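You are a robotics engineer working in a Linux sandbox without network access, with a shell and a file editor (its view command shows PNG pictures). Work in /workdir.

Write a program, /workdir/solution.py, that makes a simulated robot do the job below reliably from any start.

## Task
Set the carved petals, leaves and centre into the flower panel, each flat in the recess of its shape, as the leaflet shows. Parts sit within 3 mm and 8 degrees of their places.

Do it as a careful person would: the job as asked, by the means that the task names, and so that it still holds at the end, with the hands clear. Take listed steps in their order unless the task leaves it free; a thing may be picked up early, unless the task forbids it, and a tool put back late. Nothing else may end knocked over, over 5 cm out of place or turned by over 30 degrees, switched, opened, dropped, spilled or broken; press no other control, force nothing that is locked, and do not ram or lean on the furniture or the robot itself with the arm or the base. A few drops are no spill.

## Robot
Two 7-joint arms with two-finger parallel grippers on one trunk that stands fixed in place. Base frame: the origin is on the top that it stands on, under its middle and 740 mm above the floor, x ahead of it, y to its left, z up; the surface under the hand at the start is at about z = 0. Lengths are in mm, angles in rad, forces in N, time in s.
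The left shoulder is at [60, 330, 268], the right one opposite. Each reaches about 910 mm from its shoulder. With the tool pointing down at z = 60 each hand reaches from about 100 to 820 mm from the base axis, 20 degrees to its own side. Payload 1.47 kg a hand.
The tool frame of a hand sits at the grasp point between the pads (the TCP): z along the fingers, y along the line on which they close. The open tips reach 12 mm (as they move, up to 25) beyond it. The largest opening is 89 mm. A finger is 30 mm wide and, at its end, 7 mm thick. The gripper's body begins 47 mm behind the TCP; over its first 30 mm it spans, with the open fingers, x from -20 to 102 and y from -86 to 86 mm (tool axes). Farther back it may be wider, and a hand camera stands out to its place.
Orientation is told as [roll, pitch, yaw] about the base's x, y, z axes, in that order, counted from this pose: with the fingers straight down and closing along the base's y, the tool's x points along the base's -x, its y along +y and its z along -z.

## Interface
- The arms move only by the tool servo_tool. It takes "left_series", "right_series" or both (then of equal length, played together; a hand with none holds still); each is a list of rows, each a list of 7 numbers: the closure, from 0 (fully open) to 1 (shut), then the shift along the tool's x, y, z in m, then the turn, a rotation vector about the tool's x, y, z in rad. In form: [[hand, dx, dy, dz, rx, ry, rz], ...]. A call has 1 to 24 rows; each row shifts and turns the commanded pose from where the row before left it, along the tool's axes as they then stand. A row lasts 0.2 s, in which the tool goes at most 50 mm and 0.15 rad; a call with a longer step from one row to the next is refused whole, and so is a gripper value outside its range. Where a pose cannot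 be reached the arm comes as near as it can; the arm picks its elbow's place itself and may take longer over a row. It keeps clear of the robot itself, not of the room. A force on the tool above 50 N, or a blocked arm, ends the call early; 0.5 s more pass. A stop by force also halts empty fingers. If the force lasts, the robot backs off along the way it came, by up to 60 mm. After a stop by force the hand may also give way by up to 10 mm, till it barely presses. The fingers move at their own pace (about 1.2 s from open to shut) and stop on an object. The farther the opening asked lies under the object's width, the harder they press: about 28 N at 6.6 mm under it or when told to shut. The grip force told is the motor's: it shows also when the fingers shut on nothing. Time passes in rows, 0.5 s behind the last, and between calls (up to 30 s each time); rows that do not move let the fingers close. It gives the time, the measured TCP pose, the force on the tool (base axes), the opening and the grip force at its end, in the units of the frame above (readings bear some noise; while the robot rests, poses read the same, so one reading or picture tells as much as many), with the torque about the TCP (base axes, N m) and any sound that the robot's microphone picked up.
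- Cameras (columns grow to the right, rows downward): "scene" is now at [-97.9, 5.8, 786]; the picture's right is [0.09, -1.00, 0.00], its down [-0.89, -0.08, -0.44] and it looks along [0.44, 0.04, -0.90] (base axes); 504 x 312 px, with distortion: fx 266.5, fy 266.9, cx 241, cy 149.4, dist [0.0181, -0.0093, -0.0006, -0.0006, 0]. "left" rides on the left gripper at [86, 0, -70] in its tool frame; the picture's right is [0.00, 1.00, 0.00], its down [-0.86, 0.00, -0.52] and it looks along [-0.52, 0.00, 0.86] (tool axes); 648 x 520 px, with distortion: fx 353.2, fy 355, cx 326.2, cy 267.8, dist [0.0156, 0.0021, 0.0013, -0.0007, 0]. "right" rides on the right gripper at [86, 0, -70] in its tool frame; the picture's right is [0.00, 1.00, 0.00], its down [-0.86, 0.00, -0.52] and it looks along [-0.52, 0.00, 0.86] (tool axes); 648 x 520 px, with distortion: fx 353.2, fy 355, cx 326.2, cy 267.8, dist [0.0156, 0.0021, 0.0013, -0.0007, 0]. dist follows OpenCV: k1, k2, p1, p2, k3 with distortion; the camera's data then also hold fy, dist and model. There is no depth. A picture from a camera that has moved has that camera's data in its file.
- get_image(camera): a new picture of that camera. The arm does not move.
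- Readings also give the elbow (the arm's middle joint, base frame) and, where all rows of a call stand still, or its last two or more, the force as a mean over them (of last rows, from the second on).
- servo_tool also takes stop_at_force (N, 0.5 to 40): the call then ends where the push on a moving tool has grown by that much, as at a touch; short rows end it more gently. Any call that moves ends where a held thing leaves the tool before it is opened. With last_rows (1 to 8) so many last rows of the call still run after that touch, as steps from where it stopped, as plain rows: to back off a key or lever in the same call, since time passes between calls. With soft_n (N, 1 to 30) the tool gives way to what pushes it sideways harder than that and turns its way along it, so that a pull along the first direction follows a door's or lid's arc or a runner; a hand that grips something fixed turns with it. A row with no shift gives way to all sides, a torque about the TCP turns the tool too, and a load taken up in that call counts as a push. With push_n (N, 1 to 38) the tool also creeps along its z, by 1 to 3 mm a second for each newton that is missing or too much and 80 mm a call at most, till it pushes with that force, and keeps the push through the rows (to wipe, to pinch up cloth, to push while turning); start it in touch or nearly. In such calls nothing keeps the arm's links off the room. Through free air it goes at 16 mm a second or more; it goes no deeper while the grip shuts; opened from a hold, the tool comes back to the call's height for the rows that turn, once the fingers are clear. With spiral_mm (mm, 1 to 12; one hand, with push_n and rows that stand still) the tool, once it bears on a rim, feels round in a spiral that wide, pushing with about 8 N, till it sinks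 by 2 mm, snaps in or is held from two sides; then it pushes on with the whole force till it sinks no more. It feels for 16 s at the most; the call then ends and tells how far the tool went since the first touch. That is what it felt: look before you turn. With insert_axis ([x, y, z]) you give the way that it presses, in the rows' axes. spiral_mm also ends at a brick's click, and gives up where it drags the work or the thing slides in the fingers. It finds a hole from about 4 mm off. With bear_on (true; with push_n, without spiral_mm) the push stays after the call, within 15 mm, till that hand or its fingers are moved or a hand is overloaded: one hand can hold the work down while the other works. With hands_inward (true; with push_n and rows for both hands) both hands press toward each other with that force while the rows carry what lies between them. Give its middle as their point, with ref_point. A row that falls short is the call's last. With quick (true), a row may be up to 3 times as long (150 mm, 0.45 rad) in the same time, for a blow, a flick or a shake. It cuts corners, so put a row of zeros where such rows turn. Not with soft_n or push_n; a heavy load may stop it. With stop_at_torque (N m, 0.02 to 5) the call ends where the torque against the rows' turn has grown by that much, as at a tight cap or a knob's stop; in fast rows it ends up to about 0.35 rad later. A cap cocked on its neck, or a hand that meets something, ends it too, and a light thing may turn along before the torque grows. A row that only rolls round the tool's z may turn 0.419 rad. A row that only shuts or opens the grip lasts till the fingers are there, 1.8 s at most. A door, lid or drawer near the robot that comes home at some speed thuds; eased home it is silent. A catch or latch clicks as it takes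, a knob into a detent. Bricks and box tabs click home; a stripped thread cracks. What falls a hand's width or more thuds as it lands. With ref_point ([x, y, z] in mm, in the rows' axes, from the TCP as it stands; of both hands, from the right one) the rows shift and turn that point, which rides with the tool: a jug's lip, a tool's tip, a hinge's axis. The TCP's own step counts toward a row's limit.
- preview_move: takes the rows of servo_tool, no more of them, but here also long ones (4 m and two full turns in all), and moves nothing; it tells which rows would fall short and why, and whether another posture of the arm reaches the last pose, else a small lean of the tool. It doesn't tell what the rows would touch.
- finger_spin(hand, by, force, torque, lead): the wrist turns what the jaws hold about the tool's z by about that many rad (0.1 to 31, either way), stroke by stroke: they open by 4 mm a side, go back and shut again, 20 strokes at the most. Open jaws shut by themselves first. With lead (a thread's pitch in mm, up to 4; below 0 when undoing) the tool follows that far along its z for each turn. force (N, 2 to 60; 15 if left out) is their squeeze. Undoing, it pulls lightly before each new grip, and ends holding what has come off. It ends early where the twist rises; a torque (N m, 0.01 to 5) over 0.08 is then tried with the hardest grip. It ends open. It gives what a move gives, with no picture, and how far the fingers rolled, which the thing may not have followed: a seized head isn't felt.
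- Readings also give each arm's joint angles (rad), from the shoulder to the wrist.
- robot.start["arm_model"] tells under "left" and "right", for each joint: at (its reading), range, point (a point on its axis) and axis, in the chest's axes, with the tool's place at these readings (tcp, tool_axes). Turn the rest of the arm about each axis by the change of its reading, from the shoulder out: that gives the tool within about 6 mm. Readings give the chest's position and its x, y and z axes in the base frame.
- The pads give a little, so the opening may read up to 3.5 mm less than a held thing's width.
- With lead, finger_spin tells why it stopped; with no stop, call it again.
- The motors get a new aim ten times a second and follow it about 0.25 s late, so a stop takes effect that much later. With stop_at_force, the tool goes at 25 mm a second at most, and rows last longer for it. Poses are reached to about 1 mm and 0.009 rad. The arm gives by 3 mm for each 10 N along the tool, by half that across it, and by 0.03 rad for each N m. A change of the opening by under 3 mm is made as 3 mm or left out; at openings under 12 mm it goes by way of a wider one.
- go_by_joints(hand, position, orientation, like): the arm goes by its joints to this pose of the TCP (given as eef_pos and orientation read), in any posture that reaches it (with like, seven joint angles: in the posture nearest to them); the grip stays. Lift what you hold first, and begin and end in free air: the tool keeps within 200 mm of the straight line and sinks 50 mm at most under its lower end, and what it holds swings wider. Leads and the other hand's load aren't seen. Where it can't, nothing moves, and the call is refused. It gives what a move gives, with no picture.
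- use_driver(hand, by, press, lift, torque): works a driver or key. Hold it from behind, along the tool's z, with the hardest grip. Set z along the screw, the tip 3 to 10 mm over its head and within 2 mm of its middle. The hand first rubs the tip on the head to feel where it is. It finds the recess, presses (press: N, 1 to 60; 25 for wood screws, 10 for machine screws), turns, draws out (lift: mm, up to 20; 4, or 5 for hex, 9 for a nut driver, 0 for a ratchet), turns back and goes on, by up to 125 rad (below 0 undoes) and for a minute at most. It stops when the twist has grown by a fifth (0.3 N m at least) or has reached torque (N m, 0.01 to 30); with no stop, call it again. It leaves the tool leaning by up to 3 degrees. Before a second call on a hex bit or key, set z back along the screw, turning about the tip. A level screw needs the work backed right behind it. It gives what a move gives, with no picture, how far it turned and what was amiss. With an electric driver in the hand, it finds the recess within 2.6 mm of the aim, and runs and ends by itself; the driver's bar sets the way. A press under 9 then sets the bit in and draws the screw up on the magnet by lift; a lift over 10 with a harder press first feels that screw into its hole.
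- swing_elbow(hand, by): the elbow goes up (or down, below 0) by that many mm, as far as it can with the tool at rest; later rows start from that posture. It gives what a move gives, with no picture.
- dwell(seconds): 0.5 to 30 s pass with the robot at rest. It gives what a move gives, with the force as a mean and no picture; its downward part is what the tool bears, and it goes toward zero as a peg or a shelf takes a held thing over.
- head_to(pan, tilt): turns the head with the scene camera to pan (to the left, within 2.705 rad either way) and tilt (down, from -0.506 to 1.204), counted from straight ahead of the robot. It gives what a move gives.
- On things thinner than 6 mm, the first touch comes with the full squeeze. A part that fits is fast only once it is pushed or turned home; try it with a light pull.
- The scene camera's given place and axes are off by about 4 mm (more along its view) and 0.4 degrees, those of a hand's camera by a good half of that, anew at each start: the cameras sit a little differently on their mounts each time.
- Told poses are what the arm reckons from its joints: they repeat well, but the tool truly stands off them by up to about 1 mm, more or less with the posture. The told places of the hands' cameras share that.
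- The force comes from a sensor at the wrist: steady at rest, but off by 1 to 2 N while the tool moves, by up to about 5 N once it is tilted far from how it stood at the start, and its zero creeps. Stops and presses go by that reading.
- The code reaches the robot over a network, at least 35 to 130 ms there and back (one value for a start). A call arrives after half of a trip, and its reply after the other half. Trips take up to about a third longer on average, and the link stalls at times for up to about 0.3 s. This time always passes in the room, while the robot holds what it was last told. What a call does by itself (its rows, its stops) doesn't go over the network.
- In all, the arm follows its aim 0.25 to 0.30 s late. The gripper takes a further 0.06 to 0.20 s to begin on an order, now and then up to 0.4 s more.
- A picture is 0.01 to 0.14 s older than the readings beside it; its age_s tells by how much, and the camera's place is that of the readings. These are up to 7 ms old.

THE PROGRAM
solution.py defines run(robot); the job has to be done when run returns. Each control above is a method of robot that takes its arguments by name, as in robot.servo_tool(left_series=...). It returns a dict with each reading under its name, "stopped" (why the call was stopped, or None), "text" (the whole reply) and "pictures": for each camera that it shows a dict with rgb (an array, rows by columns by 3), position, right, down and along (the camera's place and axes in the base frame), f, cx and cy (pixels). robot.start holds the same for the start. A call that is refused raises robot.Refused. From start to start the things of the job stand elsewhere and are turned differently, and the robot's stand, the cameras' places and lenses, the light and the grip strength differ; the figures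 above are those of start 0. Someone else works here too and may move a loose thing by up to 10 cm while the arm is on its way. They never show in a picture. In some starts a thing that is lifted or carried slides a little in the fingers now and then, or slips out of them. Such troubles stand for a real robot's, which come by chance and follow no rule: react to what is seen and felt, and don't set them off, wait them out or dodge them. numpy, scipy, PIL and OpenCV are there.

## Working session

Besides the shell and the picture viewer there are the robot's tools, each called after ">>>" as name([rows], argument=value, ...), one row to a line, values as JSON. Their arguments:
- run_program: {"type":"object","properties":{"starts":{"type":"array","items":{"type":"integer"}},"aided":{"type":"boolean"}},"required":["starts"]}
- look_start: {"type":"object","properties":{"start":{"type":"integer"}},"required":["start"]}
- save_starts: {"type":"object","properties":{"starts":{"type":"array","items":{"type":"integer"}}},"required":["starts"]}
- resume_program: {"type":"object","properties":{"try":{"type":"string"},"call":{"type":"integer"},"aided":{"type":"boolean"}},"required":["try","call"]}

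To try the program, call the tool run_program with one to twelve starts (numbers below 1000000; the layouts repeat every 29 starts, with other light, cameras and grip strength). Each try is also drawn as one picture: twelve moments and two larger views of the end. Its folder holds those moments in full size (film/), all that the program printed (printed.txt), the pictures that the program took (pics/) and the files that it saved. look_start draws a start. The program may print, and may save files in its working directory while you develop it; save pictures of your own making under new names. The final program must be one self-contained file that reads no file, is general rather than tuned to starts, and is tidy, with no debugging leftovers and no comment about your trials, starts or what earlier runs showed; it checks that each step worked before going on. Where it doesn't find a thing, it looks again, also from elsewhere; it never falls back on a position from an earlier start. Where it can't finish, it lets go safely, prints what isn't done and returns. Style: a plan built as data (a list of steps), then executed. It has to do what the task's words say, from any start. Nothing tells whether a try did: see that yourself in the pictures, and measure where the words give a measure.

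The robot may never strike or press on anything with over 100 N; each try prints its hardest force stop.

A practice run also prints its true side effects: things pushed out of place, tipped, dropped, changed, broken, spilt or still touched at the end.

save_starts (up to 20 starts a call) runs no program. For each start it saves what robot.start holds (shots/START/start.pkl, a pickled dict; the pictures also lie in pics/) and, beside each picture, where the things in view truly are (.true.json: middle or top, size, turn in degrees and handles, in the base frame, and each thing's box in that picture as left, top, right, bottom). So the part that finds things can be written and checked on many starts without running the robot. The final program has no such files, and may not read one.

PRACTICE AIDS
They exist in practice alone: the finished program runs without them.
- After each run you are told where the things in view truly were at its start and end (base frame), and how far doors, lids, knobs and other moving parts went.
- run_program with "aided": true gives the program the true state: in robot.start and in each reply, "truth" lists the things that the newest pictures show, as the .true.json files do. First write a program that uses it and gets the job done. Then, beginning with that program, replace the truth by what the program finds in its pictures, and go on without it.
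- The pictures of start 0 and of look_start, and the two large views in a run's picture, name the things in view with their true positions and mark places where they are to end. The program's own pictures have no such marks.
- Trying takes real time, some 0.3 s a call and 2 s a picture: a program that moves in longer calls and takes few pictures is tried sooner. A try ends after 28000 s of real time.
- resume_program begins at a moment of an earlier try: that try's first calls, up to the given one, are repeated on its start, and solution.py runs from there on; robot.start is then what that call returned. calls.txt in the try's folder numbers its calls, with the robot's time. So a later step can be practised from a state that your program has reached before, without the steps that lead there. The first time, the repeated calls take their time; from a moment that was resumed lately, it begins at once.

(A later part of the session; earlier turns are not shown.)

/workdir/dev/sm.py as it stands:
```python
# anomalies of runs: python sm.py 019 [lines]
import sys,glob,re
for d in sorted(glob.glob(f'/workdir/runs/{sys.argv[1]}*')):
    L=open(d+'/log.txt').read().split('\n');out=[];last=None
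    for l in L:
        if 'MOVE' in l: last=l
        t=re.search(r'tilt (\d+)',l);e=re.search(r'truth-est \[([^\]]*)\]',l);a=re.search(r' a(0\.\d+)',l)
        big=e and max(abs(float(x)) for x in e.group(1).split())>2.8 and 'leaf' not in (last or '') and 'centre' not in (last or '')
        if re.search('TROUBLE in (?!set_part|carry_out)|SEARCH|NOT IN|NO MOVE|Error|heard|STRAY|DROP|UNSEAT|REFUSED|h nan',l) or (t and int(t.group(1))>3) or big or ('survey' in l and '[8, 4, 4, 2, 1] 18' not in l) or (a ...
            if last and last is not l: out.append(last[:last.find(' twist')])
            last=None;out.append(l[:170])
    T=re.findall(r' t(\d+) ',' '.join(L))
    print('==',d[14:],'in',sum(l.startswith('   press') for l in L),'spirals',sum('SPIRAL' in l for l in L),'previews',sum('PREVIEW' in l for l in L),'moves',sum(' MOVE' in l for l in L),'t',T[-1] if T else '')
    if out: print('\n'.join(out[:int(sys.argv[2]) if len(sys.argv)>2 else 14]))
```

>>> run_program(starts=[40,41,42,43,44,45,46,47,48,49,50,51], aided=true)

```text
start 40: the program ran to its end; ended at 911 s after 538 calls; force stops 0; side effects: none; picture: runs/024_start40/film.png
truly, at the start (base frame, mm): round petal middle [427.0, -298.0, 10.0], turned -142.0 degrees; round petal middle [261.0, -436.0, 10.0], turned 40.0 degrees; round petal middle [66.0, -440.0, 10.0], turned 137.0 degrees; round petal middle [433.0, -134.0, 10.0], turned -118.0 degrees; round petal middle [335.0, -540.0, 10.0], turned 164.0 degrees; round petal middle [309.0, -490.0, 10.0], turned -162.0 degrees; round petal middle [163.0, -583.0, 10.0], turned -101.0 degrees; round petal middle [414.0, -533.0, 10.0], turned 94.0 degrees; long petal middle [106.0, 168.0, 8.0], turned -103.0 degrees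; long petal middle [531.0, 192.0, 8.0], turned -64.0 degrees; long petal middle [31.0, -127.0, 8.0], turned 137.0 degrees; long petal middle [448.0, 127.0, 8.0], turned -27.0 degrees; short petal middle [180.0, 257.0, 8.0], turned 104.0 degrees; short petal middle [349.0, 167.0, 8.0], turned 23.0 degrees; short petal middle [267.0, 36.0, 8.0], turned 12.0 degrees; short petal middle [91.0, 52.0, 8.0], turned 133.0 degrees
truly, at the end (base frame, mm): round petal middle [244.0, -212.0, 22.0], turned -160.0 degrees; round petal middle [243.0, -187.0, 22.0], turned 160.0 degrees; round petal middle [261.0, -231.0, 22.0], turned -109.0 degrees; round petal middle [287.0, -231.0, 22.0], turned -68.0 degrees; round petal middle [262.0, -169.0, 22.0], turned 112.0 degrees; round petal middle [305.0, -213.0, 22.0], turned -21.0 degrees; round petal middle [304.0, -187.0, 22.0], turned 22.0 degrees; round petal middle [287.0, -170.0, 22.0], turned 66.0 degrees; long petal middle [324.0, -149.0, 20.0], turned 45.0 degrees; long petal middle [325.0, -250.0, 20.0], turned -45.0 degrees; long petal middle [224.0, -149.0, 20.0], turned 136.0 degrees; long petal middle [224.0, -250.0, 20.0], turned -135.0 degrees; short petal middle [274.0, -136.0, 20.0], turned 90.0 degrees; short petal middle [274.0, -264.0, 20.0], turned -90.0 degrees; short petal middle [339.0, -200.0, 20.0], turned -1.0 degrees; short petal middle [210.0, -200.0, 20.0], turned -179.0 degrees

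start 41: the program ran to its end; ended at 765 s after 496 calls; force stops 0; side effects: none; picture: runs/024_start41/film.png
truly, at the start (base frame, mm): round petal middle [302.0, -338.0, 10.0], turned -71.0 degrees; round petal middle [480.0, -153.0, 10.0], turned -178.0 degrees; round petal middle [190.0, 1.0, 10.0], turned 62.0 degrees; round petal middle [324.0, -198.0, 10.0], turned -108.0 degrees; round petal middle [432.0, -320.0, 10.0], turned -26.0 degrees; round petal middle [155.0, -158.0, 10.0], turned -92.0 degrees; round petal middle [180.0, -97.0, 10.0], turned -95.0 degrees; round petal middle [597.0, -341.0, 10.0], turned -135.0 degrees; long petal middle [619.0, 400.0, 8.0], turned 31.0 degrees; long petal middle [486.0, 357.0, 8.0], turned 9.0 degrees; long petal middle [145.0, 395.0, 8.0], turned -162.0 degrees; long petal middle [271.0, 278.0, 8.0], turned 151.0 degrees; short petal middle [86.0, 192.0, 8.0], turned -173.0 degrees; short petal middle [359.0, 385.0, 8.0], turned -16.0 degrees; short petal middle [492.0, 256.0, 8.0], turned -79.0 degrees; short petal middle [162.0, 98.0, 8.0], turned -145.0 degrees
truly, at the end (base frame, mm): round petal middle [311.0, -31.0, 22.0], turned -112.0 degrees; round petal middle [354.0, -12.0, 22.0], turned -22.0 degrees; round petal middle [337.0, 31.0, 22.0], turned 69.0 degrees; round petal middle [354.0, 13.0, 22.0], turned 23.0 degrees; round petal middle [311.0, 31.0, 22.0], turned 112.0 degrees; round petal middle [337.0, -31.0, 22.0], turned -66.0 degrees; round petal middle [293.0, 13.0, 22.0], turned 159.0 degrees; round petal middle [294.0, -13.0, 22.0], turned -157.0 degrees; long petal middle [273.0, -51.0, 20.0], turned -135.0 degrees; long petal middle [374.0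, -50.0, 20.0], turned -45.0 degrees; long petal middle [374.0, 50.0, 20.0], turned 46.0 degrees; long petal middle [273.0, 50.0, 20.0], turned 135.0 degrees; short petal middle [324.0, 64.0, 20.0], turned 91.0 degrees; short petal middle [324.0, -64.0, 20.0], turned -90.0 degrees; short petal middle [260.0, 0.0, 20.0], turned 179.0 degrees; short petal middle [388.0, 0.0, 20.0], turned 0.0 degrees

start 42: the program ran to its end; ended at 945 s after 587 calls; force stops 0; side effects: none; picture: runs/024_start42/film.png
truly, at the start (base frame, mm): round petal middle [196.0, -156.0, 10.0], turned 138.0 degrees; round petal middle [439.0, -154.0, 10.0], turned -134.0 degrees; round petal middle [548.0, -352.0, 10.0], turned -156.0 degrees; round petal middle [359.0, -297.0, 10.0], turned -9.0 degrees; round petal middle [454.0, -318.0, 10.0], turned -34.0 degrees; round petal middle [435.0, -217.0, 10.0], turned 85.0 degrees; round petal middle [191.0, -223.0, 10.0], turned 86.0 degrees; round petal middle [491.0, -392.0, 10.0], turned -35.0 degrees; long petal middle [298.0, 372.0, 8.0], turned 81.0 degrees; long petal middle [244.0, 241.0, 8.0], turned 150.0 degrees; long petal middle [202.0, 109.0, 8.0], turned -50.0 degrees; long petal middle [556.0, 311.0, 8.0], turned 19.0 degrees; short petal middle [450.0, 248.0, 8.0], turned -76.0 degrees; short petal middle [480.0, 155.0, 8.0], turned 36.0 degrees; short petal middle [432.0, 324.0, 8.0], turned 70.0 degrees; short petal middle [316.0, 273.0, 8.0], turned 85.0 degrees
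truly, at the end (base frame, mm): round petal middle [311.0, -19.0, 22.0], turned 114.0 degrees; round petal middle [336.0, -81.0, 22.0], turned -69.0 degrees; round petal middle [311.0, -81.0, 22.0], turned -111.0 degrees; round petal middle [293.0, -37.0, 22.0], turned 159.0 degrees; round petal middle [293.0, -63.0, 22.0], turned -158.0 degrees; round petal middle [355.0, -63.0, 22.0], turned -23.0 degrees; round petal middle [354.0, -38.0, 22.0], turned 19.0 degrees; round petal middle [337.0, -19.0, 22.0], turned 72.0 degrees; long petal middle [274.0, -100.0, 20.0], turned -135.0 degrees; long petal middle [274.0, 1.0, 20.0], turned 135.0 degrees; long petal middle [374.0, 1.0, 20.0], turned 45.0 degrees; long petal middle [375.0, -101.0, 20.0], turned -44.0 degrees; short petal middle [324.0, -114.0, 20.0], turned -90.0 degrees; short petal middle [260.0, -50.0, 20.0], turned -180.0 degrees; short petal middle [388.0, -50.0, 20.0], turned 0.0 degrees; short petal middle [324.0, 14.0, 20.0], turned 90.0 degrees

start 43: the program ran to its end; ended at 925 s after 547 calls; force stops 0; side effects: none; picture: runs/024_start43/film.png
truly, at the start (base frame, mm): round petal middle [343.0, -272.0, 10.0], turned 9.0 degrees; round petal middle [500.0, -167.0, 10.0], turned -117.0 degrees; round petal middle [211.0, 51.0, 10.0], turned -76.0 degrees; round petal middle [354.0, -344.0, 10.0], turned 97.0 degrees; round petal middle [509.0, -336.0, 10.0], turned -58.0 degrees; round petal middle [415.0, -367.0, 10.0], turned 106.0 degrees; round petal middle [267.0, -319.0, 10.0], turned 142.0 degrees; round petal middle [551.0, -256.0, 10.0], turned 115.0 degrees; long petal middle [188.0, 234.0, 8.0], turned 85.0 degrees; long petal middle [363.0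, 271.0, 8.0], turned -31.0 degrees; long petal middle [542.0, 358.0, 8.0], turned 137.0 degrees; long petal middle [355.0, 356.0, 8.0], turned -101.0 degrees; short petal middle [500.0, 271.0, 8.0], turned 111.0 degrees; short petal middle [437.0, 199.0, 8.0], turned -126.0 degrees; short petal middle [268.0, 250.0, 8.0], turned 141.0 degrees; short petal middle [387.0, 468.0, 8.0], turned -87.0 degrees
truly, at the end (base frame, mm): round petal middle [354.0, 13.0, 22.0], turned 24.0 degrees; round petal middle [355.0, -13.0, 22.0], turned -22.0 degrees; round petal middle [293.0, -12.0, 22.0], turned -155.0 degrees; round petal middle [311.0, 30.0, 22.0], turned 113.0 degrees; round petal middle [311.0, -31.0, 22.0], turned -111.0 degrees; round petal middle [337.0, 30.0, 22.0], turned 66.0 degrees; round petal middle [293.0, 13.0, 22.0], turned 163.0 degrees; round petal middle [336.0, -31.0, 22.0], turned -67.0 degrees; long petal middle [274.0, -51.0, 20.0], turned -135.0 degrees; long petal middle [374.0, -50.0, 20.0], turned -45.0 degrees; long petal middle [274.0, 50.0, 20.0], turned 135.0 degrees; long petal middle [375.0, 50.0, 20.0], turned 45.0 degrees; short petal middle [388.0, 0.0, 20.0], turned -1.0 degrees; short petal middle [323.0, 64.0, 20.0], turned 90.0 degrees; short petal middle [324.0, -65.0, 20.0], turned -90.0 degrees; short petal middle [260.0, 0.0, 20.0], turned 180.0 degrees

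start 44: the program ran to its end; ended at 842 s after 495 calls; force stops 0; side effects: none; picture: runs/024_start44/film.png
truly, at the start (base frame, mm): round petal middle [397.0, -442.0, 10.0], turned 26.0 degrees; round petal middle [346.0, -437.0, 10.0], turned 67.0 degrees; round petal middle [238.0, -378.0, 10.0], turned 22.0 degrees; round petal middle [498.0, -69.0, 10.0], turned 58.0 degrees; round petal middle [333.0, -374.0, 10.0], turned 132.0 degrees; round petal middle [534.0, -406.0, 10.0], turned 137.0 degrees; round petal middle [455.0, -429.0, 10.0], turned -15.0 degrees; round petal middle [182.0, -443.0, 10.0], turned -108.0 degrees; long petal middle [154.0, 100.0, 8.0], turned 169.0 degrees; long petal middle [438.0, 205.0, 8.0], turned -107.0 degrees; long petal middle [206.0, -69.0, 8.0], turned -132.0 degrees; short petal middle [172.0, 16.0, 8.0], turned 76.0 degrees; short petal middle [290.0, 133.0, 8.0], turned -1.0 degrees; short petal middle [439.0, 95.0, 8.0], turned 61.0 degrees; carved leaf middle [461.0, 8.0, 8.0], turned 123.0 degrees; carved leaf middle [174.0, -246.0, 8.0], turned -37.0 degrees
truly, at the end (base frame, mm): round petal middle [293.0, -137.0, 22.0], turned 156.0 degrees; round petal middle [311.0, -119.0, 22.0], turned 110.0 degrees; round petal middle [311.0, -181.0, 22.0], turned -114.0 degrees; round petal middle [337.0, -181.0, 22.0], turned -66.0 degrees; round petal middle [336.0, -119.0, 22.0], turned 66.0 degrees; round petal middle [294.0, -163.0, 22.0], turned -156.0 degrees; round petal middle [355.0, -137.0, 22.0], turned 22.0 degrees; round petal middle [355.0, -163.0, 22.0], turned -19.0 degrees; long petal middle [274.0, -99.0, 20.0], turned 135.0 degrees; long petal middle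 [273.0, -200.0, 20.0], turned -134.0 degrees; long petal middle [374.0, -200.0, 20.0], turned -45.0 degrees; long petal middle [374.0, -100.0, 20.0], turned 45.0 degrees; short petal middle [324.0, -214.0, 20.0], turned -90.0 degrees; short petal middle [324.0, -86.0, 20.0], turned 90.0 degrees; short petal middle [260.0, -150.0, 20.0], turned -179.0 degrees; short petal middle [388.0, -150.0, 20.0], turned 0.0 degrees

start 45: the program ran to its end; ended at 992 s after 626 calls; force stops 0; side effects: none; picture: runs/024_start45/film.png
truly, at the start (base frame, mm): round petal middle [235.0, -426.0, 10.0], turned -143.0 degrees; round petal middle [433.0, -170.0, 10.0], turned 149.0 degrees; round petal middle [315.0, -392.0, 10.0], turned -49.0 degrees; round petal middle [283.0, -514.0, 10.0], turned -94.0 degrees; round petal middle [337.0, -472.0, 10.0], turned -130.0 degrees; round petal middle [418.0, -460.0, 10.0], turned 101.0 degrees; round petal middle [487.0, -519.0, 10.0], turned -25.0 degrees; long petal middle [159.0, 87.0, 8.0], turned 138.0 degrees; long petal middle [235.0, 80.0, 8.0], turned -96.0 degrees; long petal middle [473.0, 122.0, 8.0], turned 152.0 degrees; long petal middle [595.0, 145.0, 8.0], turned -9.0 degrees; short petal middle [314.0, 72.0, 8.0], turned -128.0 degrees; short petal middle [287.0, 189.0, 8.0], turned -179.0 degrees; short petal middle [481.0, 192.0, 8.0], turned -132.0 degrees; short petal middle [494.0, -210.0, 8.0], turned 176.0 degrees; carved leaf middle [448.0, 282.0, 8.0], turned 25.0 degrees
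truly, at the end (base frame, mm): round petal middle [337.0, -181.0, 22.0], turned -64.0 degrees; round petal middle [294.0, -163.0, 22.0], turned -155.0 degrees; round petal middle [354.0, -162.0, 22.0], turned -23.0 degrees; round petal middle [311.0, -119.0, 22.0], turned 112.0 degrees; round petal middle [293.0, -137.0, 22.0], turned 157.0 degrees; round petal middle [355.0, -137.0, 22.0], turned 17.0 degrees; round petal middle [311.0, -181.0, 22.0], turned -112.0 degrees; round petal middle [336.0, -119.0, 22.0], turned 68.0 degrees; long petal middle [274.0, -100.0, 20.0], turned 135.0 degrees; long petal middle [375.0, -200.0, 20.0], turned -45.0 degrees; long petal middle [374.0, -99.0, 20.0], turned 46.0 degrees; long petal middle [274.0, -200.0, 20.0], turned -134.0 degrees; short petal middle [260.0, -150.0, 20.0], turned -179.0 degrees; short petal middle [324.0, -214.0, 20.0], turned -90.0 degrees; short petal middle [324.0, -85.0, 20.0], turned 91.0 degrees; short petal middle [389.0, -150.0, 20.0], turned 0.0 degrees

start 46: the program ran to its end; ended at 954 s after 576 calls; force stops 0; side effects: none; picture: runs/024_start46/film.png
truly, at the start (base frame, mm): round petal middle [469.0, -151.0, 10.0], turned 125.0 degrees; round petal middle [434.0, -365.0, 10.0], turned -133.0 degrees; round petal middle [336.0, -478.0, 10.0], turned 175.0 degrees; round petal middle [294.0, -433.0, 10.0], turned -122.0 degrees; round petal middle [242.0, -381.0, 10.0], turned -144.0 degrees; round petal middle [525.0, -475.0, 10.0], turned 96.0 degrees; round petal middle [418.0, -428.0, 10.0], turned -41.0 degrees; round petal middle [176.0, -468.0, 10.0], turned -104.0 degrees; long petal middle [333.0, 59.0, 8.0], turned 159.0 degrees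; long petal middle [124.0, 114.0, 8.0], turned -98.0 degrees; long petal middle [397.0, 258.0, 8.0], turned 60.0 degrees; short petal middle [131.0, 225.0, 8.0], turned 83.0 degrees; short petal middle [313.0, 247.0, 8.0], turned 99.0 degrees; short petal middle [261.0, 119.0, 8.0], turned 162.0 degrees; short petal middle [511.0, 138.0, 8.0], turned -125.0 degrees; carved leaf middle [451.0, -43.0, 8.0], turned -138.0 degrees
truly, at the end (base frame, mm): round petal middle [354.0, -163.0, 22.0], turned -23.0 degrees; round petal middle [337.0, -181.0, 22.0], turned -63.0 degrees; round petal middle [293.0, -163.0, 22.0], turned -159.0 degrees; round petal middle [311.0, -181.0, 22.0], turned -108.0 degrees; round petal middle [355.0, -137.0, 22.0], turned 22.0 degrees; round petal middle [293.0, -137.0, 22.0], turned 156.0 degrees; round petal middle [311.0, -119.0, 22.0], turned 113.0 degrees; round petal middle [337.0, -119.0, 22.0], turned 68.0 degrees; long petal middle [274.0, -201.0, 20.0], turned -135.0 degrees; long petal middle [374.0, -200.0, 20.0], turned -45.0 degrees; long petal middle [274.0, -100.0, 20.0], turned 135.0 degrees; long petal middle [374.0, -100.0, 20.0], turned 46.0 degrees; short petal middle [323.0, -214.0, 20.0], turned -91.0 degrees; short petal middle [324.0, -86.0, 20.0], turned 90.0 degrees; short petal middle [260.0, -150.0, 20.0], turned -180.0 degrees; short petal middle [388.0, -150.0, 20.0], turned 1.0 degrees

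start 47: the program ran to its end; ended at 1577 s after 848 calls; force stops 0; side effects: none; picture: runs/024_start47/film.png
truly, at the start (base frame, mm): round petal middle [245.0, -442.0, 10.0], turned -159.0 degrees; round petal middle [480.0, -478.0, 10.0], turned -135.0 degrees; round petal middle [152.0, -175.0, 10.0], turned -11.0 degrees; round petal middle [430.0, -491.0, 10.0], turned 163.0 degrees; round petal middle [599.0, -424.0, 10.0], turned 31.0 degrees; round petal middle [276.0, -390.0, 10.0], turned 26.0 degrees; round petal middle [527.0, -413.0, 10.0], turned 88.0 degrees; round petal middle [490.0, -136.0, 10.0], turned 120.0 degrees; long petal middle [373.0, 332.0, 8.0], turned -86.0 degrees; long petal middle [644.0, 116.0, 8.0], turned -57.0 degrees; long petal middle [309.0, 173.0, 8.0], turned -97.0 degrees; long petal middle [456.0, 27.0, 8.0], turned -67.0 degrees; short petal middle [385.0, 236.0, 8.0], turned -52.0 degrees; short petal middle [403.0, 106.0, 8.0], turned 13.0 degrees; short petal middle [139.0, 234.0, 8.0], turned 5.0 degrees; short petal middle [216.0, 180.0, 8.0], turned 174.0 degrees
truly, at the end (base frame, mm): round petal middle [294.0, -137.0, 22.0], turned 157.0 degrees; round petal middle [311.0, -181.0, 22.0], turned -112.0 degrees; round petal middle [336.0, -119.0, 22.0], turned 67.0 degrees; round petal middle [293.0, -163.0, 22.0], turned -158.0 degrees; round petal middle [354.0, -138.0, 22.0], turned 22.0 degrees; round petal middle [311.0, -119.0, 22.0], turned 111.0 degrees; round petal middle [337.0, -180.0, 22.0], turned -65.0 degrees; round petal middle [355.0, -163.0, 22.0], turned -23.0 degrees; long petal middle [273.0, -99.0, 20.0], turned 135.0 degrees; long petal middle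 [374.0, -100.0, 20.0], turned 45.0 degrees; long petal middle [274.0, -200.0, 20.0], turned -135.0 degrees; long petal middle [375.0, -200.0, 20.0], turned -45.0 degrees; short petal middle [324.0, -214.0, 20.0], turned -90.0 degrees; short petal middle [388.0, -150.0, 20.0], turned 0.0 degrees; short petal middle [325.0, -86.0, 20.0], turned 90.0 degrees; short petal middle [260.0, -150.0, 20.0], turned -179.0 degrees
Not done: no leaf is to be seen within reach. Still to be set: 1 x leaf, 1 x centre

start 48: the program ran to its end; ended at 804 s after 493 calls; force stops 0; side effects: none; picture: runs/024_start48/film.png
truly, at the start (base frame, mm): round petal middle [511.0, -347.0, 10.0], turned 73.0 degrees; round petal middle [460.0, -241.0, 10.0], turned 30.0 degrees; round petal middle [261.0, -423.0, 10.0], turned -121.0 degrees; round petal middle [441.0, -294.0, 10.0], turned 170.0 degrees; round petal middle [335.0, -368.0, 10.0], turned -162.0 degrees; round petal middle [126.0, -257.0, 10.0], turned -24.0 degrees; round petal middle [400.0, -428.0, 10.0], turned -137.0 degrees; round petal middle [209.0, -392.0, 10.0], turned 14.0 degrees; long petal middle [421.0, 192.0, 8.0], turned 150.0 degrees; long petal middle [174.0, 276.0, 8.0], turned -97.0 degrees; long petal middle [141.0, -9.0, 8.0], turned 174.0 degrees; long petal middle [373.0, 363.0, 8.0], turned 26.0 degrees; short petal middle [299.0, 407.0, 8.0], turned -112.0 degrees; short petal middle [301.0, 229.0, 8.0], turned -103.0 degrees; short petal middle [447.0, 390.0, 8.0], turned -37.0 degrees; short petal middle [519.0, 221.0, 8.0], turned 58.0 degrees
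truly, at the end (base frame, mm): round petal middle [311.0, -19.0, 22.0], turned 111.0 degrees; round petal middle [293.0, -62.0, 22.0], turned -158.0 degrees; round petal middle [336.0, -19.0, 22.0], turned 68.0 degrees; round petal middle [293.0, -37.0, 22.0], turned 157.0 degrees; round petal middle [337.0, -81.0, 22.0], turned -64.0 degrees; round petal middle [355.0, -37.0, 22.0], turned 22.0 degrees; round petal middle [311.0, -80.0, 22.0], turned -112.0 degrees; round petal middle [354.0, -63.0, 22.0], turned -24.0 degrees; long petal middle [274.0, 0.0, 20.0], turned 136.0 degrees; long petal middle [273.0, -100.0, 20.0], turned -134.0 degrees; long petal middle [374.0, 0.0, 20.0], turned 45.0 degrees; long petal middle [374.0, -100.0, 20.0], turned -44.0 degrees; short petal middle [324.0, 14.0, 20.0], turned 91.0 degrees; short petal middle [388.0, -49.0, 20.0], turned 0.0 degrees; short petal middle [324.0, -114.0, 20.0], turned -90.0 degrees; short petal middle [260.0, -49.0, 20.0], turned 180.0 degrees

start 49: the program ran to its end; ended at 840 s after 525 calls; force stops 0; side effects: none; picture: runs/024_start49/film.png
truly, at the start (base frame, mm): round petal middle [477.0, -303.0, 10.0], turned -131.0 degrees; round petal middle [206.0, -129.0, 10.0], turned 117.0 degrees; round petal middle [174.0, -225.0, 10.0], turned -25.0 degrees; round petal middle [567.0, -333.0, 10.0], turned -4.0 degrees; round petal middle [201.0, -290.0, 10.0], turned -5.0 degrees; round petal middle [371.0, -412.0, 10.0], turned 102.0 degrees; round petal middle [489.0, -225.0, 10.0], turned 54.0 degrees; round petal middle [428.0, -330.0, 10.0], turned -65.0 degrees; long petal middle [177.0, 28.0, 8.0], turned -56.0 degrees; long petal middle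 [472.0, 166.0, 8.0], turned 58.0 degrees; long petal middle [43.0, 154.0, 8.0], turned 43.0 degrees; long petal middle [167.0, 391.0, 8.0], turned 28.0 degrees; short petal middle [334.0, 322.0, 8.0], turned 126.0 degrees; short petal middle [404.0, 194.0, 8.0], turned 89.0 degrees; short petal middle [328.0, 202.0, 8.0], turned -170.0 degrees; short petal middle [84.0, 32.0, 8.0], turned -89.0 degrees
truly, at the end (base frame, mm): round petal middle [337.0, -81.0, 22.0], turned -70.0 degrees; round petal middle [355.0, -63.0, 22.0], turned -22.0 degrees; round petal middle [336.0, -19.0, 22.0], turned 66.0 degrees; round petal middle [294.0, -37.0, 22.0], turned 156.0 degrees; round petal middle [355.0, -37.0, 22.0], turned 27.0 degrees; round petal middle [294.0, -62.0, 22.0], turned -157.0 degrees; round petal middle [311.0, -19.0, 22.0], turned 112.0 degrees; round petal middle [311.0, -81.0, 22.0], turned -113.0 degrees; long petal middle [374.0, -100.0, 20.0], turned -45.0 degrees; long petal middle [274.0, 0.0, 20.0], turned 135.0 degrees; long petal middle [274.0, -101.0, 20.0], turned -135.0 degrees; long petal middle [374.0, 0.0, 20.0], turned 46.0 degrees; short petal middle [388.0, -50.0, 20.0], turned 2.0 degrees; short petal middle [259.0, -50.0, 20.0], turned -180.0 degrees; short petal middle [324.0, 14.0, 20.0], turned 90.0 degrees; short petal middle [324.0, -114.0, 20.0], turned -90.0 degrees

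start 50: the program ran to its end; ended at 897 s after 536 calls; force stops 0; side effects: none; picture: runs/024_start50/film.png
truly, at the start (base frame, mm): round petal middle [333.0, -293.0, 10.0], turned -155.0 degrees; round petal middle [237.0, -259.0, 10.0], turned -96.0 degrees; round petal middle [472.0, -197.0, 10.0], turned 49.0 degrees; round petal middle [272.0, -390.0, 10.0], turned 79.0 degrees; round petal middle [505.0, -307.0, 10.0], turned 116.0 degrees; round petal middle [433.0, -304.0, 10.0], turned 61.0 degrees; round petal middle [140.0, -225.0, 10.0], turned -59.0 degrees; round petal middle [354.0, -218.0, 10.0], turned -61.0 degrees; long petal middle [420.0, 287.0, 8.0], turned 127.0 degrees; long petal middle [431.0, 380.0, 8.0], turned -110.0 degrees; long petal middle [281.0, 338.0, 8.0], turned -97.0 degrees; long petal middle [622.0, 260.0, 8.0], turned 31.0 degrees; short petal middle [210.0, 83.0, 8.0], turned -126.0 degrees; short petal middle [350.0, 337.0, 8.0], turned -87.0 degrees; short petal middle [311.0, 262.0, 8.0], turned 140.0 degrees; short petal middle [137.0, 220.0, 8.0], turned 134.0 degrees
truly, at the end (base frame, mm): round petal middle [311.0, -30.0, 22.0], turned -113.0 degrees; round petal middle [337.0, -31.0, 22.0], turned -66.0 degrees; round petal middle [337.0, 31.0, 22.0], turned 64.0 degrees; round petal middle [355.0, -12.0, 22.0], turned -22.0 degrees; round petal middle [311.0, 31.0, 22.0], turned 111.0 degrees; round petal middle [293.0, -12.0, 22.0], turned -159.0 degrees; round petal middle [355.0, 13.0, 22.0], turned 23.0 degrees; round petal middle [293.0, 13.0, 22.0], turned 157.0 degrees; long petal middle [374.0, 50.0, 20.0], turned 45.0 degrees; long petal middle [274.0,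 51.0, 20.0], turned 136.0 degrees; long petal middle [273.0, -50.0, 20.0], turned -134.0 degrees; long petal middle [374.0, -50.0, 20.0], turned -44.0 degrees; short petal middle [388.0, 1.0, 20.0], turned 1.0 degrees; short petal middle [324.0, -64.0, 20.0], turned -90.0 degrees; short petal middle [324.0, 64.0, 20.0], turned 92.0 degrees; short petal middle [259.0, 0.0, 20.0], turned -180.0 degrees

start 51: the program ran to its end; ended at 948 s after 529 calls; force stops 0; side effects: none; picture: runs/024_start51/film.png
truly, at the start (base frame, mm): round petal middle [321.0, -416.0, 10.0], turned 89.0 degrees; round petal middle [527.0, -366.0, 10.0], turned 98.0 degrees; round petal middle [418.0, -426.0, 10.0], turned 176.0 degrees; round petal middle [457.0, -254.0, 10.0], turned 124.0 degrees; round petal middle [187.0, -343.0, 10.0], turned -141.0 degrees; round petal middle [362.0, -301.0, 10.0], turned 29.0 degrees; long petal middle [332.0, 298.0, 8.0], turned -140.0 degrees; long petal middle [583.0, 214.0, 8.0], turned -1.0 degrees; long petal middle [573.0, 386.0, 8.0], turned -1.0 degrees; long petal middle [460.0, 342.0, 8.0], turned 97.0 degrees; short petal middle [262.0, 309.0, 8.0], turned -88.0 degrees; short petal middle [211.0, 104.0, 8.0], turned 90.0 degrees; short petal middle [326.0, 441.0, 8.0], turned 15.0 degrees; short petal middle [459.0, 149.0, 8.0], turned -92.0 degrees; carved leaf middle [331.0, 200.0, 8.0], turned -58.0 degrees; carved leaf middle [460.0, -46.0, 8.0], turned -89.0 degrees
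truly, at the end (base frame, mm): round petal middle [294.0, -37.0, 22.0], turned 154.0 degrees; round petal middle [311.0, -19.0, 22.0], turned 107.0 degrees; round petal middle [355.0, -62.0, 22.0], turned -22.0 degrees; round petal middle [336.0, -81.0, 22.0], turned -66.0 degrees; round petal middle [311.0, -80.0, 22.0], turned -113.0 degrees; round petal middle [336.0, -19.0, 22.0], turned 70.0 degrees; round petal middle [354.0, -38.0, 22.0], turned 22.0 degrees; round petal middle [293.0, -62.0, 22.0], turned -159.0 degrees; long petal middle [274.0, 0.0, 20.0], turned 135.0 degrees; long petal middle [374.0, 0.0, 20.0], turned 46.0 degrees; long petal middle [374.0, -100.0, 20.0], turned -45.0 degrees; long petal middle [274.0, -100.0, 20.0], turned -135.0 degrees; short petal middle [260.0, -50.0, 20.0], turned -180.0 degrees; short petal middle [324.0, 14.0, 20.0], turned 90.0 degrees; short petal middle [324.0, -114.0, 20.0], turned -90.0 degrees; short petal middle [388.0, -50.0, 20.0], turned 0.0 degrees
```

```bash
cd /workdir/dev; python sm.py 024 12 | cut -c1-150
```

```text
== 024_start40 in 19 spirals 13 previews 1 moves 22 t 881
#148 t258 MOVE right round petal (259.7 -434.9 0.0 y42.1 t0.0) -> 3 w26.5 o44 lean [  0. -10.]/-10
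  #152 TROUBLE in pick_up the fingers did not close on the round petal
   STRAY 3 [ 252. -508.   10.] (253.6 -507.2 0.3 y52.2 t1.5) q 0.88 truth-est [ 0.6  0.  -0.6] yaw -1.2 true 0
   SEARCH done [ 261.1  -436.06   18.  ] (17s)
#490 t832 MOVE left leaf (405.0 -58.4 0.0 y-120.4 t0.0) -> 17 w36.2 o43 lean [0. 0.]/0
   press leaf h nan truth-est [-0.1  0.  -0.3] yaw 0.1 tilt 0
== 024_start41 in 19 spirals 5 previews 0 moves 22 t 734
== 024_start42 in 19 spirals 7 previews 1 moves 24 t 921
#102 t184 MOVE right round petal (357.3 -297.0 0.0 y-8.8 t0.0) -> 0 w26.5 o44 lean [0. 0.]/0
  #109 TROUBLE in insert a part slipped out of the right hand
   STRAY 3 [308. -80.  20.] (314.4 -90.1 29.7 y30.1 t112.4) q 0.81 truth-est [ 0.2 -0.2 -0.8] yaw -1.1 true 112
   SEARCH done [357.06 -37.86  18.  ] (19s)
#134 t235 MOVE right round petal (314.4 -90.1 29.7 y30.1 t112.4) -> (389.9 413.7 6.8 y-1.9 t37.5) w26.7 o45 lean [ -0. -10.]/65
   STRAY 3 [396. 476.  10.] (394.6 485.0 11.7 y-2.5 t92.8) q 0.86 truth-est [-0.1  0.3 -0.2] yaw -0.5 true 90
   SEARCH done [390. 420.  18.] (20s)
#167 t293 MOVE left round petal (394.6 485.0 11.7 y-2.5 t92.8) -> (139.8 -60.5 5.2 y-94.0 t27.9) w27.2 o45 lean [ -0. -10.]/55
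   STRAY 3 [144. -60.  10.] (142.8 -60.4 0.0 y-96.4 t2.6) q 0.91 truth-est [ 0.9 -0.  -0.3] yaw -0.6 true 0
   SEARCH done [135. -60.  18.] (16s)
== 024_start43 in 19 spirals 7 previews 0 moves 23 t 902
#192 t366 MOVE right round petal (551.6 -255.9 0.0 y116.1 t0.0) -> 6 w26.5 o44 lean [0. 0.]/0
   NOT SEEN a1.00 truth-est [ 0.5  3.  -0.3] yaw 0.6 tilt 0
#197 t376 MOVE right round petal (550.5 -259.0 0.0 y114.4 t0.0) -> 6 w26.2 o44 lean [0. 0.]/0
   seen a1.00 truth-est [ 0.2  3.  -0.3] yaw -0.7 tilt 0
#433 t740 MOVE left leaf (459.4 -56.6 0.0 y-115.9 t0.0) -> 17 w36.2 o54 lean [  0. -10.]/-10
  #442 TROUBLE in feel a part slipped out of the left hand
  #442 TROUBLE in insert a part slipped out of the left hand
   STRAY 3 [ 332. -124.   30.] (337.2 -134.3 10.8 y-65.6 t4.7) q 0.63 
   SEARCH done [ 335.55 -134.86   18.  ] (27s)
#469 t802 MOVE right leaf (337.2 -134.3 10.8 y-65.6 t4.7) -> (135.6 -14.7 2.0 y-110.6 t4.7) w37.3 o55 lean [-0.  0.]/0
   STRAY 3 [140.  -4.  20.] (133.7 -13.7 0.2 y-114.8 t0.4) q 0.96 
   SEARCH done [135. -15.  18.] (21s)
== 024_start44 in 19 spirals 4 previews 0 moves 23 t 819
#285 t496 MOVE right long petal (204.7 -68.3 0.0 y-132.1 t0.0) -> 11 w33.2 o40 lean [  0. -10.]/-10
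   hold a0.72 [-0.4 1.7 0.0 | -0.0 0.0 -7.8] w 32.8 truth-est [ 0.6 -1.6  1.4] yaw 6.8 tilt 9
== 024_start45 in 19 spirals 13 previews 0 moves 25 t 970
#63 t131 MOVE right round petal (485.9 -520.5 0.0 y-28.3 t0.0) -> 0 w23.1 o41 lean [0. 0.]/0
   NOT IN t149 [-0.6 -1.1 2.7 | -0.2 -0.2 -0.4] SPIRAL
#102 t185 MOVE right round petal (417.6 -460.1 0.0 y99.8 t0.0) -> 2 w26.5 o44 lean [0. 0.]/0
  #106 TROUBLE in pick_up the fingers did not close on the round petal
   STRAY 3 [ 476. -384.   10.] (476.4 -385.2 0.2 y101.2 t0.6) q 0.83 truth-est [ 0.6 -0.7 -0.5] yaw 0.8 true 0
   SEARCH done [ 417.74 -460.59   18.  ] (20s)
#237 t401 MOVE right round petal (162.4 -456.3 0.0 y-141.2 t0.0) -> 6 w25.2 o43 lean [  0. -35.]/-35
   UNSEATED round petal h 2.8 truth-est [-2.  -0.5  2.5] yaw 4.6 tilt 16
#453 t736 MOVE left short petal (480.9 193.1 0.0 y-132.5 t0.0) -> 13 w32.2 o50 lean [0. 0.]/0
  #460 TROUBLE in insert a part slipped out of the left hand
   STRAY 3 [468. 172.  10.] (465.9 171.2 0.4 y-131.5 t3.4) q 0.90 truth-est [-1.1  0.2 -0.5] yaw 0.5 true 0
   SEARCH done [466.63 164.44  18.  ] (23s)
== 024_start46 in 19 spirals 13 previews 6 moves 24 t 925
#127 t222 MOVE right round petal (433.3 -364.8 0.0 y-133.4 t0.0) -> 6 w26.5 o44 lean [0. 0.]/0
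   hold a0.65 [-0.4 -0.2 -0.0 | 0.0 0.0 -2.5] w 26.5 truth-est [ 1.4  0.8 -0.3] yaw 2.9 tilt 0
#291 t477 MOVE left long petal (124.9 113.2 0.0 y-98.6 t0.0) -> 11 w32.2 o50 lean [  0. -10.]/-10
  #295 TROUBLE in pick_up the fingers did not close on the long petal
   STRAY 3 [148.  56.  20.] (146.8 49.2 -0.2 y-96.1 t1.9) q 0.94 truth-est [-0.5  0.8  0.1] yaw 0.1 true 0
   SEARCH done [124.84 112.89  18.  ] (27s)
#352 t578 MOVE left long petal (333.1 57.4 0.0 y158.7 t0.0) -> (135.0 -30.0 0.0 y143.7 t0.0) w47.7 o66 lean [0. 0.]/0
  #356 TROUBLE in pick_up the fingers did not close on the long petal
   STRAY 3 [336.  56.  20.] (331.7 60.5 0.9 y132.4 t1.1) q 0.90 truth-est [ 0.3  0.4 -1. ] yaw 0.6 true 0
   SEARCH done [333.71  58.32  18.  ] (20s)
#446 t720 MOVE left short petal (512.3 135.2 0.0 y-125.5 t0.0) -> 12 w32.3 o50 lean [  0. -10.]/-10
   hold a0.61 [-0.8 0.2 0.0 | 0.0 0.0 -0.0] w 31.6 truth-est [1.3 0.4 0.7] yaw 1.6 tilt 0
== 024_start47 in 17 spirals 11 previews 8 moves 27 t 978
#223 t374 MOVE right round petal (510.0 150.0 0.0 y-90.2 t0.0) -> 7 w26.2 o44 lean [  0. -35.]/-35
   NOT IN t401 [0.3 0.6 3.7 | 0.8 -0.3 0.8] SPIRAL
#271 t472 MOVE right long petal (310.5 174.0 0.0 y-97.8 t0.0) -> 10 w32.2 o50 lean [0. 0.]/0
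   NOT IN t492 [0.1 -0.8 3.0 | 0.2 0.2 -0.1] SPIRAL
#291 t512 MOVE left long petal (372.3 331.0 0.0 y-85.5 t0.0) -> 11 w32.2 o50 lean [0. 0.]/0
   NOT IN t545 [-0.9 -0.7 6.0 | -0.6 -0.5 0.1] SPIRAL
#467 t838 MOVE right short petal (139.9 235.7 0.0 y6.0 t0.0) -> 13 w32.2 o50 lean [ 0. 55.]/55
   NOT IN t868 [-0.7 1.4 2.5 | 0.9 -0.9 -1.0] SPIRAL
#534 t978 MOVE left leaf (499.7 -322.9 0.0 y91.5 t0.0) -> 16 w66.7 o85 lean [ 0. 55.]/55
  #538 TROUBLE in pick_up the fingers did not close on the leaf
   STRAY 3 [ 508. -332.   20.] (508.9 -326.3 0.4 y108.4 t3.0) q 0.82 
   SEARCH done [ 500.94 -322.88   18.  ] (28s)
== 024_start48 in 19 spirals 11 previews 0 moves 21 t 774
#357 t595 MOVE left short petal (300.3 407.6 0.0 y-111.0 t0.0) -> 13 w32.2 o50 lean [0. 0.]/0
   hold a0.65 [-0.6 -0.3 -0.0 | 0.0 -0.0 -0.2] w 32.1 truth-est [0.6 1.  0.7] yaw 0.3 tilt 0
== 024_start49 in 19 spirals 9 previews 1 moves 22 t 816
#147 t247 MOVE right round petal (174.4 -227.2 0.0 y-21.7 t0.0) -> 2 w26.2 o44 lean [ -0. -28.]/-28
   UNSEATED round petal h 2.4 truth-est [ 0.  -0.3 -0.5] yaw 2.4 tilt 0
== 024_start50 in 19 spirals 15 previews 0 moves 24 t 872
#188 t312 MOVE right round petal (139.0 -226.2 0.0 y-58.0 t0.0) -> 0 w23.0 o41 lean [  0. -28.]/-28
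   NOT SEEN a0.00 truth-est [52.   5.2 -0.3] yaw 5.0 tilt 0
#406 t660 MOVE left short petal (209.4 81.8 0.0 y-125.8 t0.0) -> 12 w32.7 o51 lean [ 0. 10.]/10
   hold a0.68 [1.0 -1.1 0.0 | -0.0 0.0 7.0] w 32.0 truth-est [-0.8  1.8  0.6] yaw -6.9 tilt 9
   NOT IN t681 [-0.5 2.4 2.8 | -1.0 -0.8 3.5] SPIRAL
== 024_start51 in 19 spirals 12 previews 0 moves 22 t 918
```

```bash
cd /workdir/dev; grep -n "survey\|panel fit" ../runs/024_start4[037]/log.txt ../runs/024_start50/log.txt | cut -c12-230; tail -32 ../runs/024_start47/log.txt | cut -c1-190; python sm.py 019 0 | grep ==;python sm.py 021 0 | grep ==
```

```text
_start40/log.txt:1:   panel fit 7 0.82
_start40/log.txt:2:   panel fit 13 0.82
_start40/log.txt:3:survey 143s panel (274.2 -199.7 0.0 y-0.0 t0.0) [8, 4, 4, 2, 1] 18 ['[1.9 0.5 -1.6 | -0.2 0.1 0.2]', '[1.5 0.7 -1.8 | -0.4 0.0 -0.0]'] t 99.5
_start43/log.txt:1:   panel fit 4 0.85
_start43/log.txt:2:   panel fit 10 0.75
_start43/log.txt:3:survey 153s panel (323.6 -0.1 0.0 y0.2 t0.0) [8, 4, 4, 2, 1] 18 ['[2.1 2.2 1.7 | 0.4 -0.1 -0.2]', '[0.6 1.8 -3.0 | 0.1 -0.1 -0.3]'] t 108.6
_start47/log.txt:1:   panel fit 7 0.83
_start47/log.txt:2:   panel fit 13 0.85
_start47/log.txt:3:survey 125s panel (324.4 -149.8 0.0 y-0.1 t0.0) [8, 4, 4, 2, 1] 18 ['[-0.1 -2.1 0.6 | -0.1 0.0 0.0]', '[-0.2 -1.1 -2.8 | 0.1 0.0 0.1]'] t 100.8
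_start50/log.txt:1:   panel fit 4 0.77
_start50/log.txt:2:   panel fit 10 0.74
_start50/log.txt:3:survey 154s panel (324.1 -0.5 0.0 y0.1 t0.0) [8, 4, 4, 2, 1] 18 ['[-1.7 0.4 4.0 | 0.0 -0.1 -0.0]', '[3.3 0.6 -4.8 | 0.2 -0.1 -0.1]'] t 104.4
   press leaf h -0.4 
#534 t978 MOVE left leaf (499.7 -322.9 0.0 y91.5 t0.0) -> 16 w66.7 o85 lean [ 0. 55.]/55 twist -2.02 j3 0.40 (8s)
   seen a0.94 
  #538 TROUBLE in pick_up the fingers did not close on the leaf
  #538 TROUBLE in carry_out the fingers did not close on the leaf
   STRAY 3 [ 508. -332.   20.] (508.9 -326.3 0.4 y108.4 t3.0) q 0.82 
   SEARCH done [ 500.94 -322.88   18.  ] (28s)
   NO MOVE leaf (1s) ['(509.3 -326.1 0.0 y108.4 t0.0)']
   STRAY 3 [ -40. -556.   30.] (-52.9 -554.2 31.6 y-174.2 t111.9) q 0.33 truth-est [384.6 264.5  -8.6] yaw 108.2 true 0
  #630 PREVIEW left hand would fall short: row 23, 24 (row 23: the arm would meet the other arm; short by 10.0 mm and 0.017 rad; no clear posture reaches the last pose from here; it does wit
  #631 PREVIEW left hand would fall short: row 24 (row 24: the arm would meet the other arm; short by 19.0 mm and 0.017 rad; no clear posture reaches the last pose from here; it does with th
   STRAY 3 [ -40. -144.   40.] (-46.0 -133.4 51.4 y48.7 t136.2) q 0.47 truth-est [ 376.9 -153.3  -25.6] yaw -114.7 true 0
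  #647 TROUBLE in search no leaf is to be seen within reach
  #647 TROUBLE in attempt no leaf is to be seen within reach
   NO MOVE leaf (1s) ['(509.3 -326.1 0.0 y108.4 t0.0)']
   STRAY 3 [-40.  64.  20.] (-53.0 71.7 33.4 y162.2 t122.1) q 0.28 truth-est [ 384.2 -360.4   -9.1] yaw 131.8 true 0
  #689 PREVIEW right hand would fall short: row 24 (row 24: the arm would meet the other arm; short by 19.0 mm and 0.017 rad; no clear posture reaches the last pose from here; it does with t
  #690 PREVIEW right hand would fall short: row 23, 24 (row 23: the arm would meet the other arm; short by 6.0 mm and 0.0 rad; no clear posture reaches the last pose from here)
  #696 PREVIEW right hand would fall short: row 24 (row 24: the arm would meet the robot's body; short by 7.0 mm and 0.0 rad; no clear posture reaches the last pose from here; it does with t
  #697 PREVIEW right hand would fall short: row 24 (row 24: the arm would meet the other arm; short by 36.0 mm and 0.017 rad; no clear posture reaches the last pose from here; it does with t
   STRAY 2 [-40. 212.  20.] (-36.5 244.6 32.2 y106.2 t37.9) q 0.40 truth-est [ 375.3 -524.5  -18.6] yaw -172.2 true 0
   STRAY 3 [ -40. -592.   30.] (-61.6 -590.5 29.5 y-76.0 t88.6) q 0.25 truth-est [388.8 305.2  -9.7] yaw 10.0 true 0
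  #751 TROUBLE in search no leaf is to be seen within reach
  #751 TROUBLE in attempt no leaf is to be seen within reach
   NO MOVE leaf (1s) ['(509.3 -326.1 0.0 y108.4 t0.0)']
   STRAY 3 [ -40. -640.   30.] (-59.7 -640.8 20.3 y-17.9 t102.1) q 0.25 truth-est [391.3 350.6   1.4] yaw -48.1 true 0
  #835 PREVIEW left hand would fall short: row 24 (row 24: the arm would meet the other arm; short by 36.0 mm and 0.035 rad; another posture of the arm reaches the last pose)
  #836 PREVIEW left hand would fall short: row 24 (row 24: the arm would meet the other arm; short by 21.0 mm and 0.017 rad; no clear posture reaches the last pose from here; it does with th
   STRAY 3 [ -40. -144.   40.] (-60.9 -142.4 29.7 y-14.0 t116.1) q 0.49 truth-est [ 391.8 -146.5   -6.2] yaw -52.0 true 0
  #846 TROUBLE in search no leaf is to be seen within reach
  #846 TROUBLE in attempt no leaf is to be seen within reach
  #846 TROUBLE in set_part no leaf is to be seen within reach
== 019_start4 in 0 spirals 8 previews 0 moves 12 t 416
== 019_start5 in 0 spirals 2 previews 2 moves 8 t 331
== 019_start6 in 0 spirals 7 previews 3 moves 20 t 664
== 019_start7 in 0 spirals 7 previews 119 moves 17 t 546
== 019_start8 in 0 spirals 10 previews 12 moves 23 t 734
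== 019_start9 in 0 spirals 11 previews 33 moves 23 t 764
== 021_start4 in 19 spirals 13 previews 2 moves 22 t 823
== 021_start5 in 19 spirals 11 previews 3 moves 29 t 1508
== 021_start7 in 19 spirals 12 previews 0 moves 25 t 959
```

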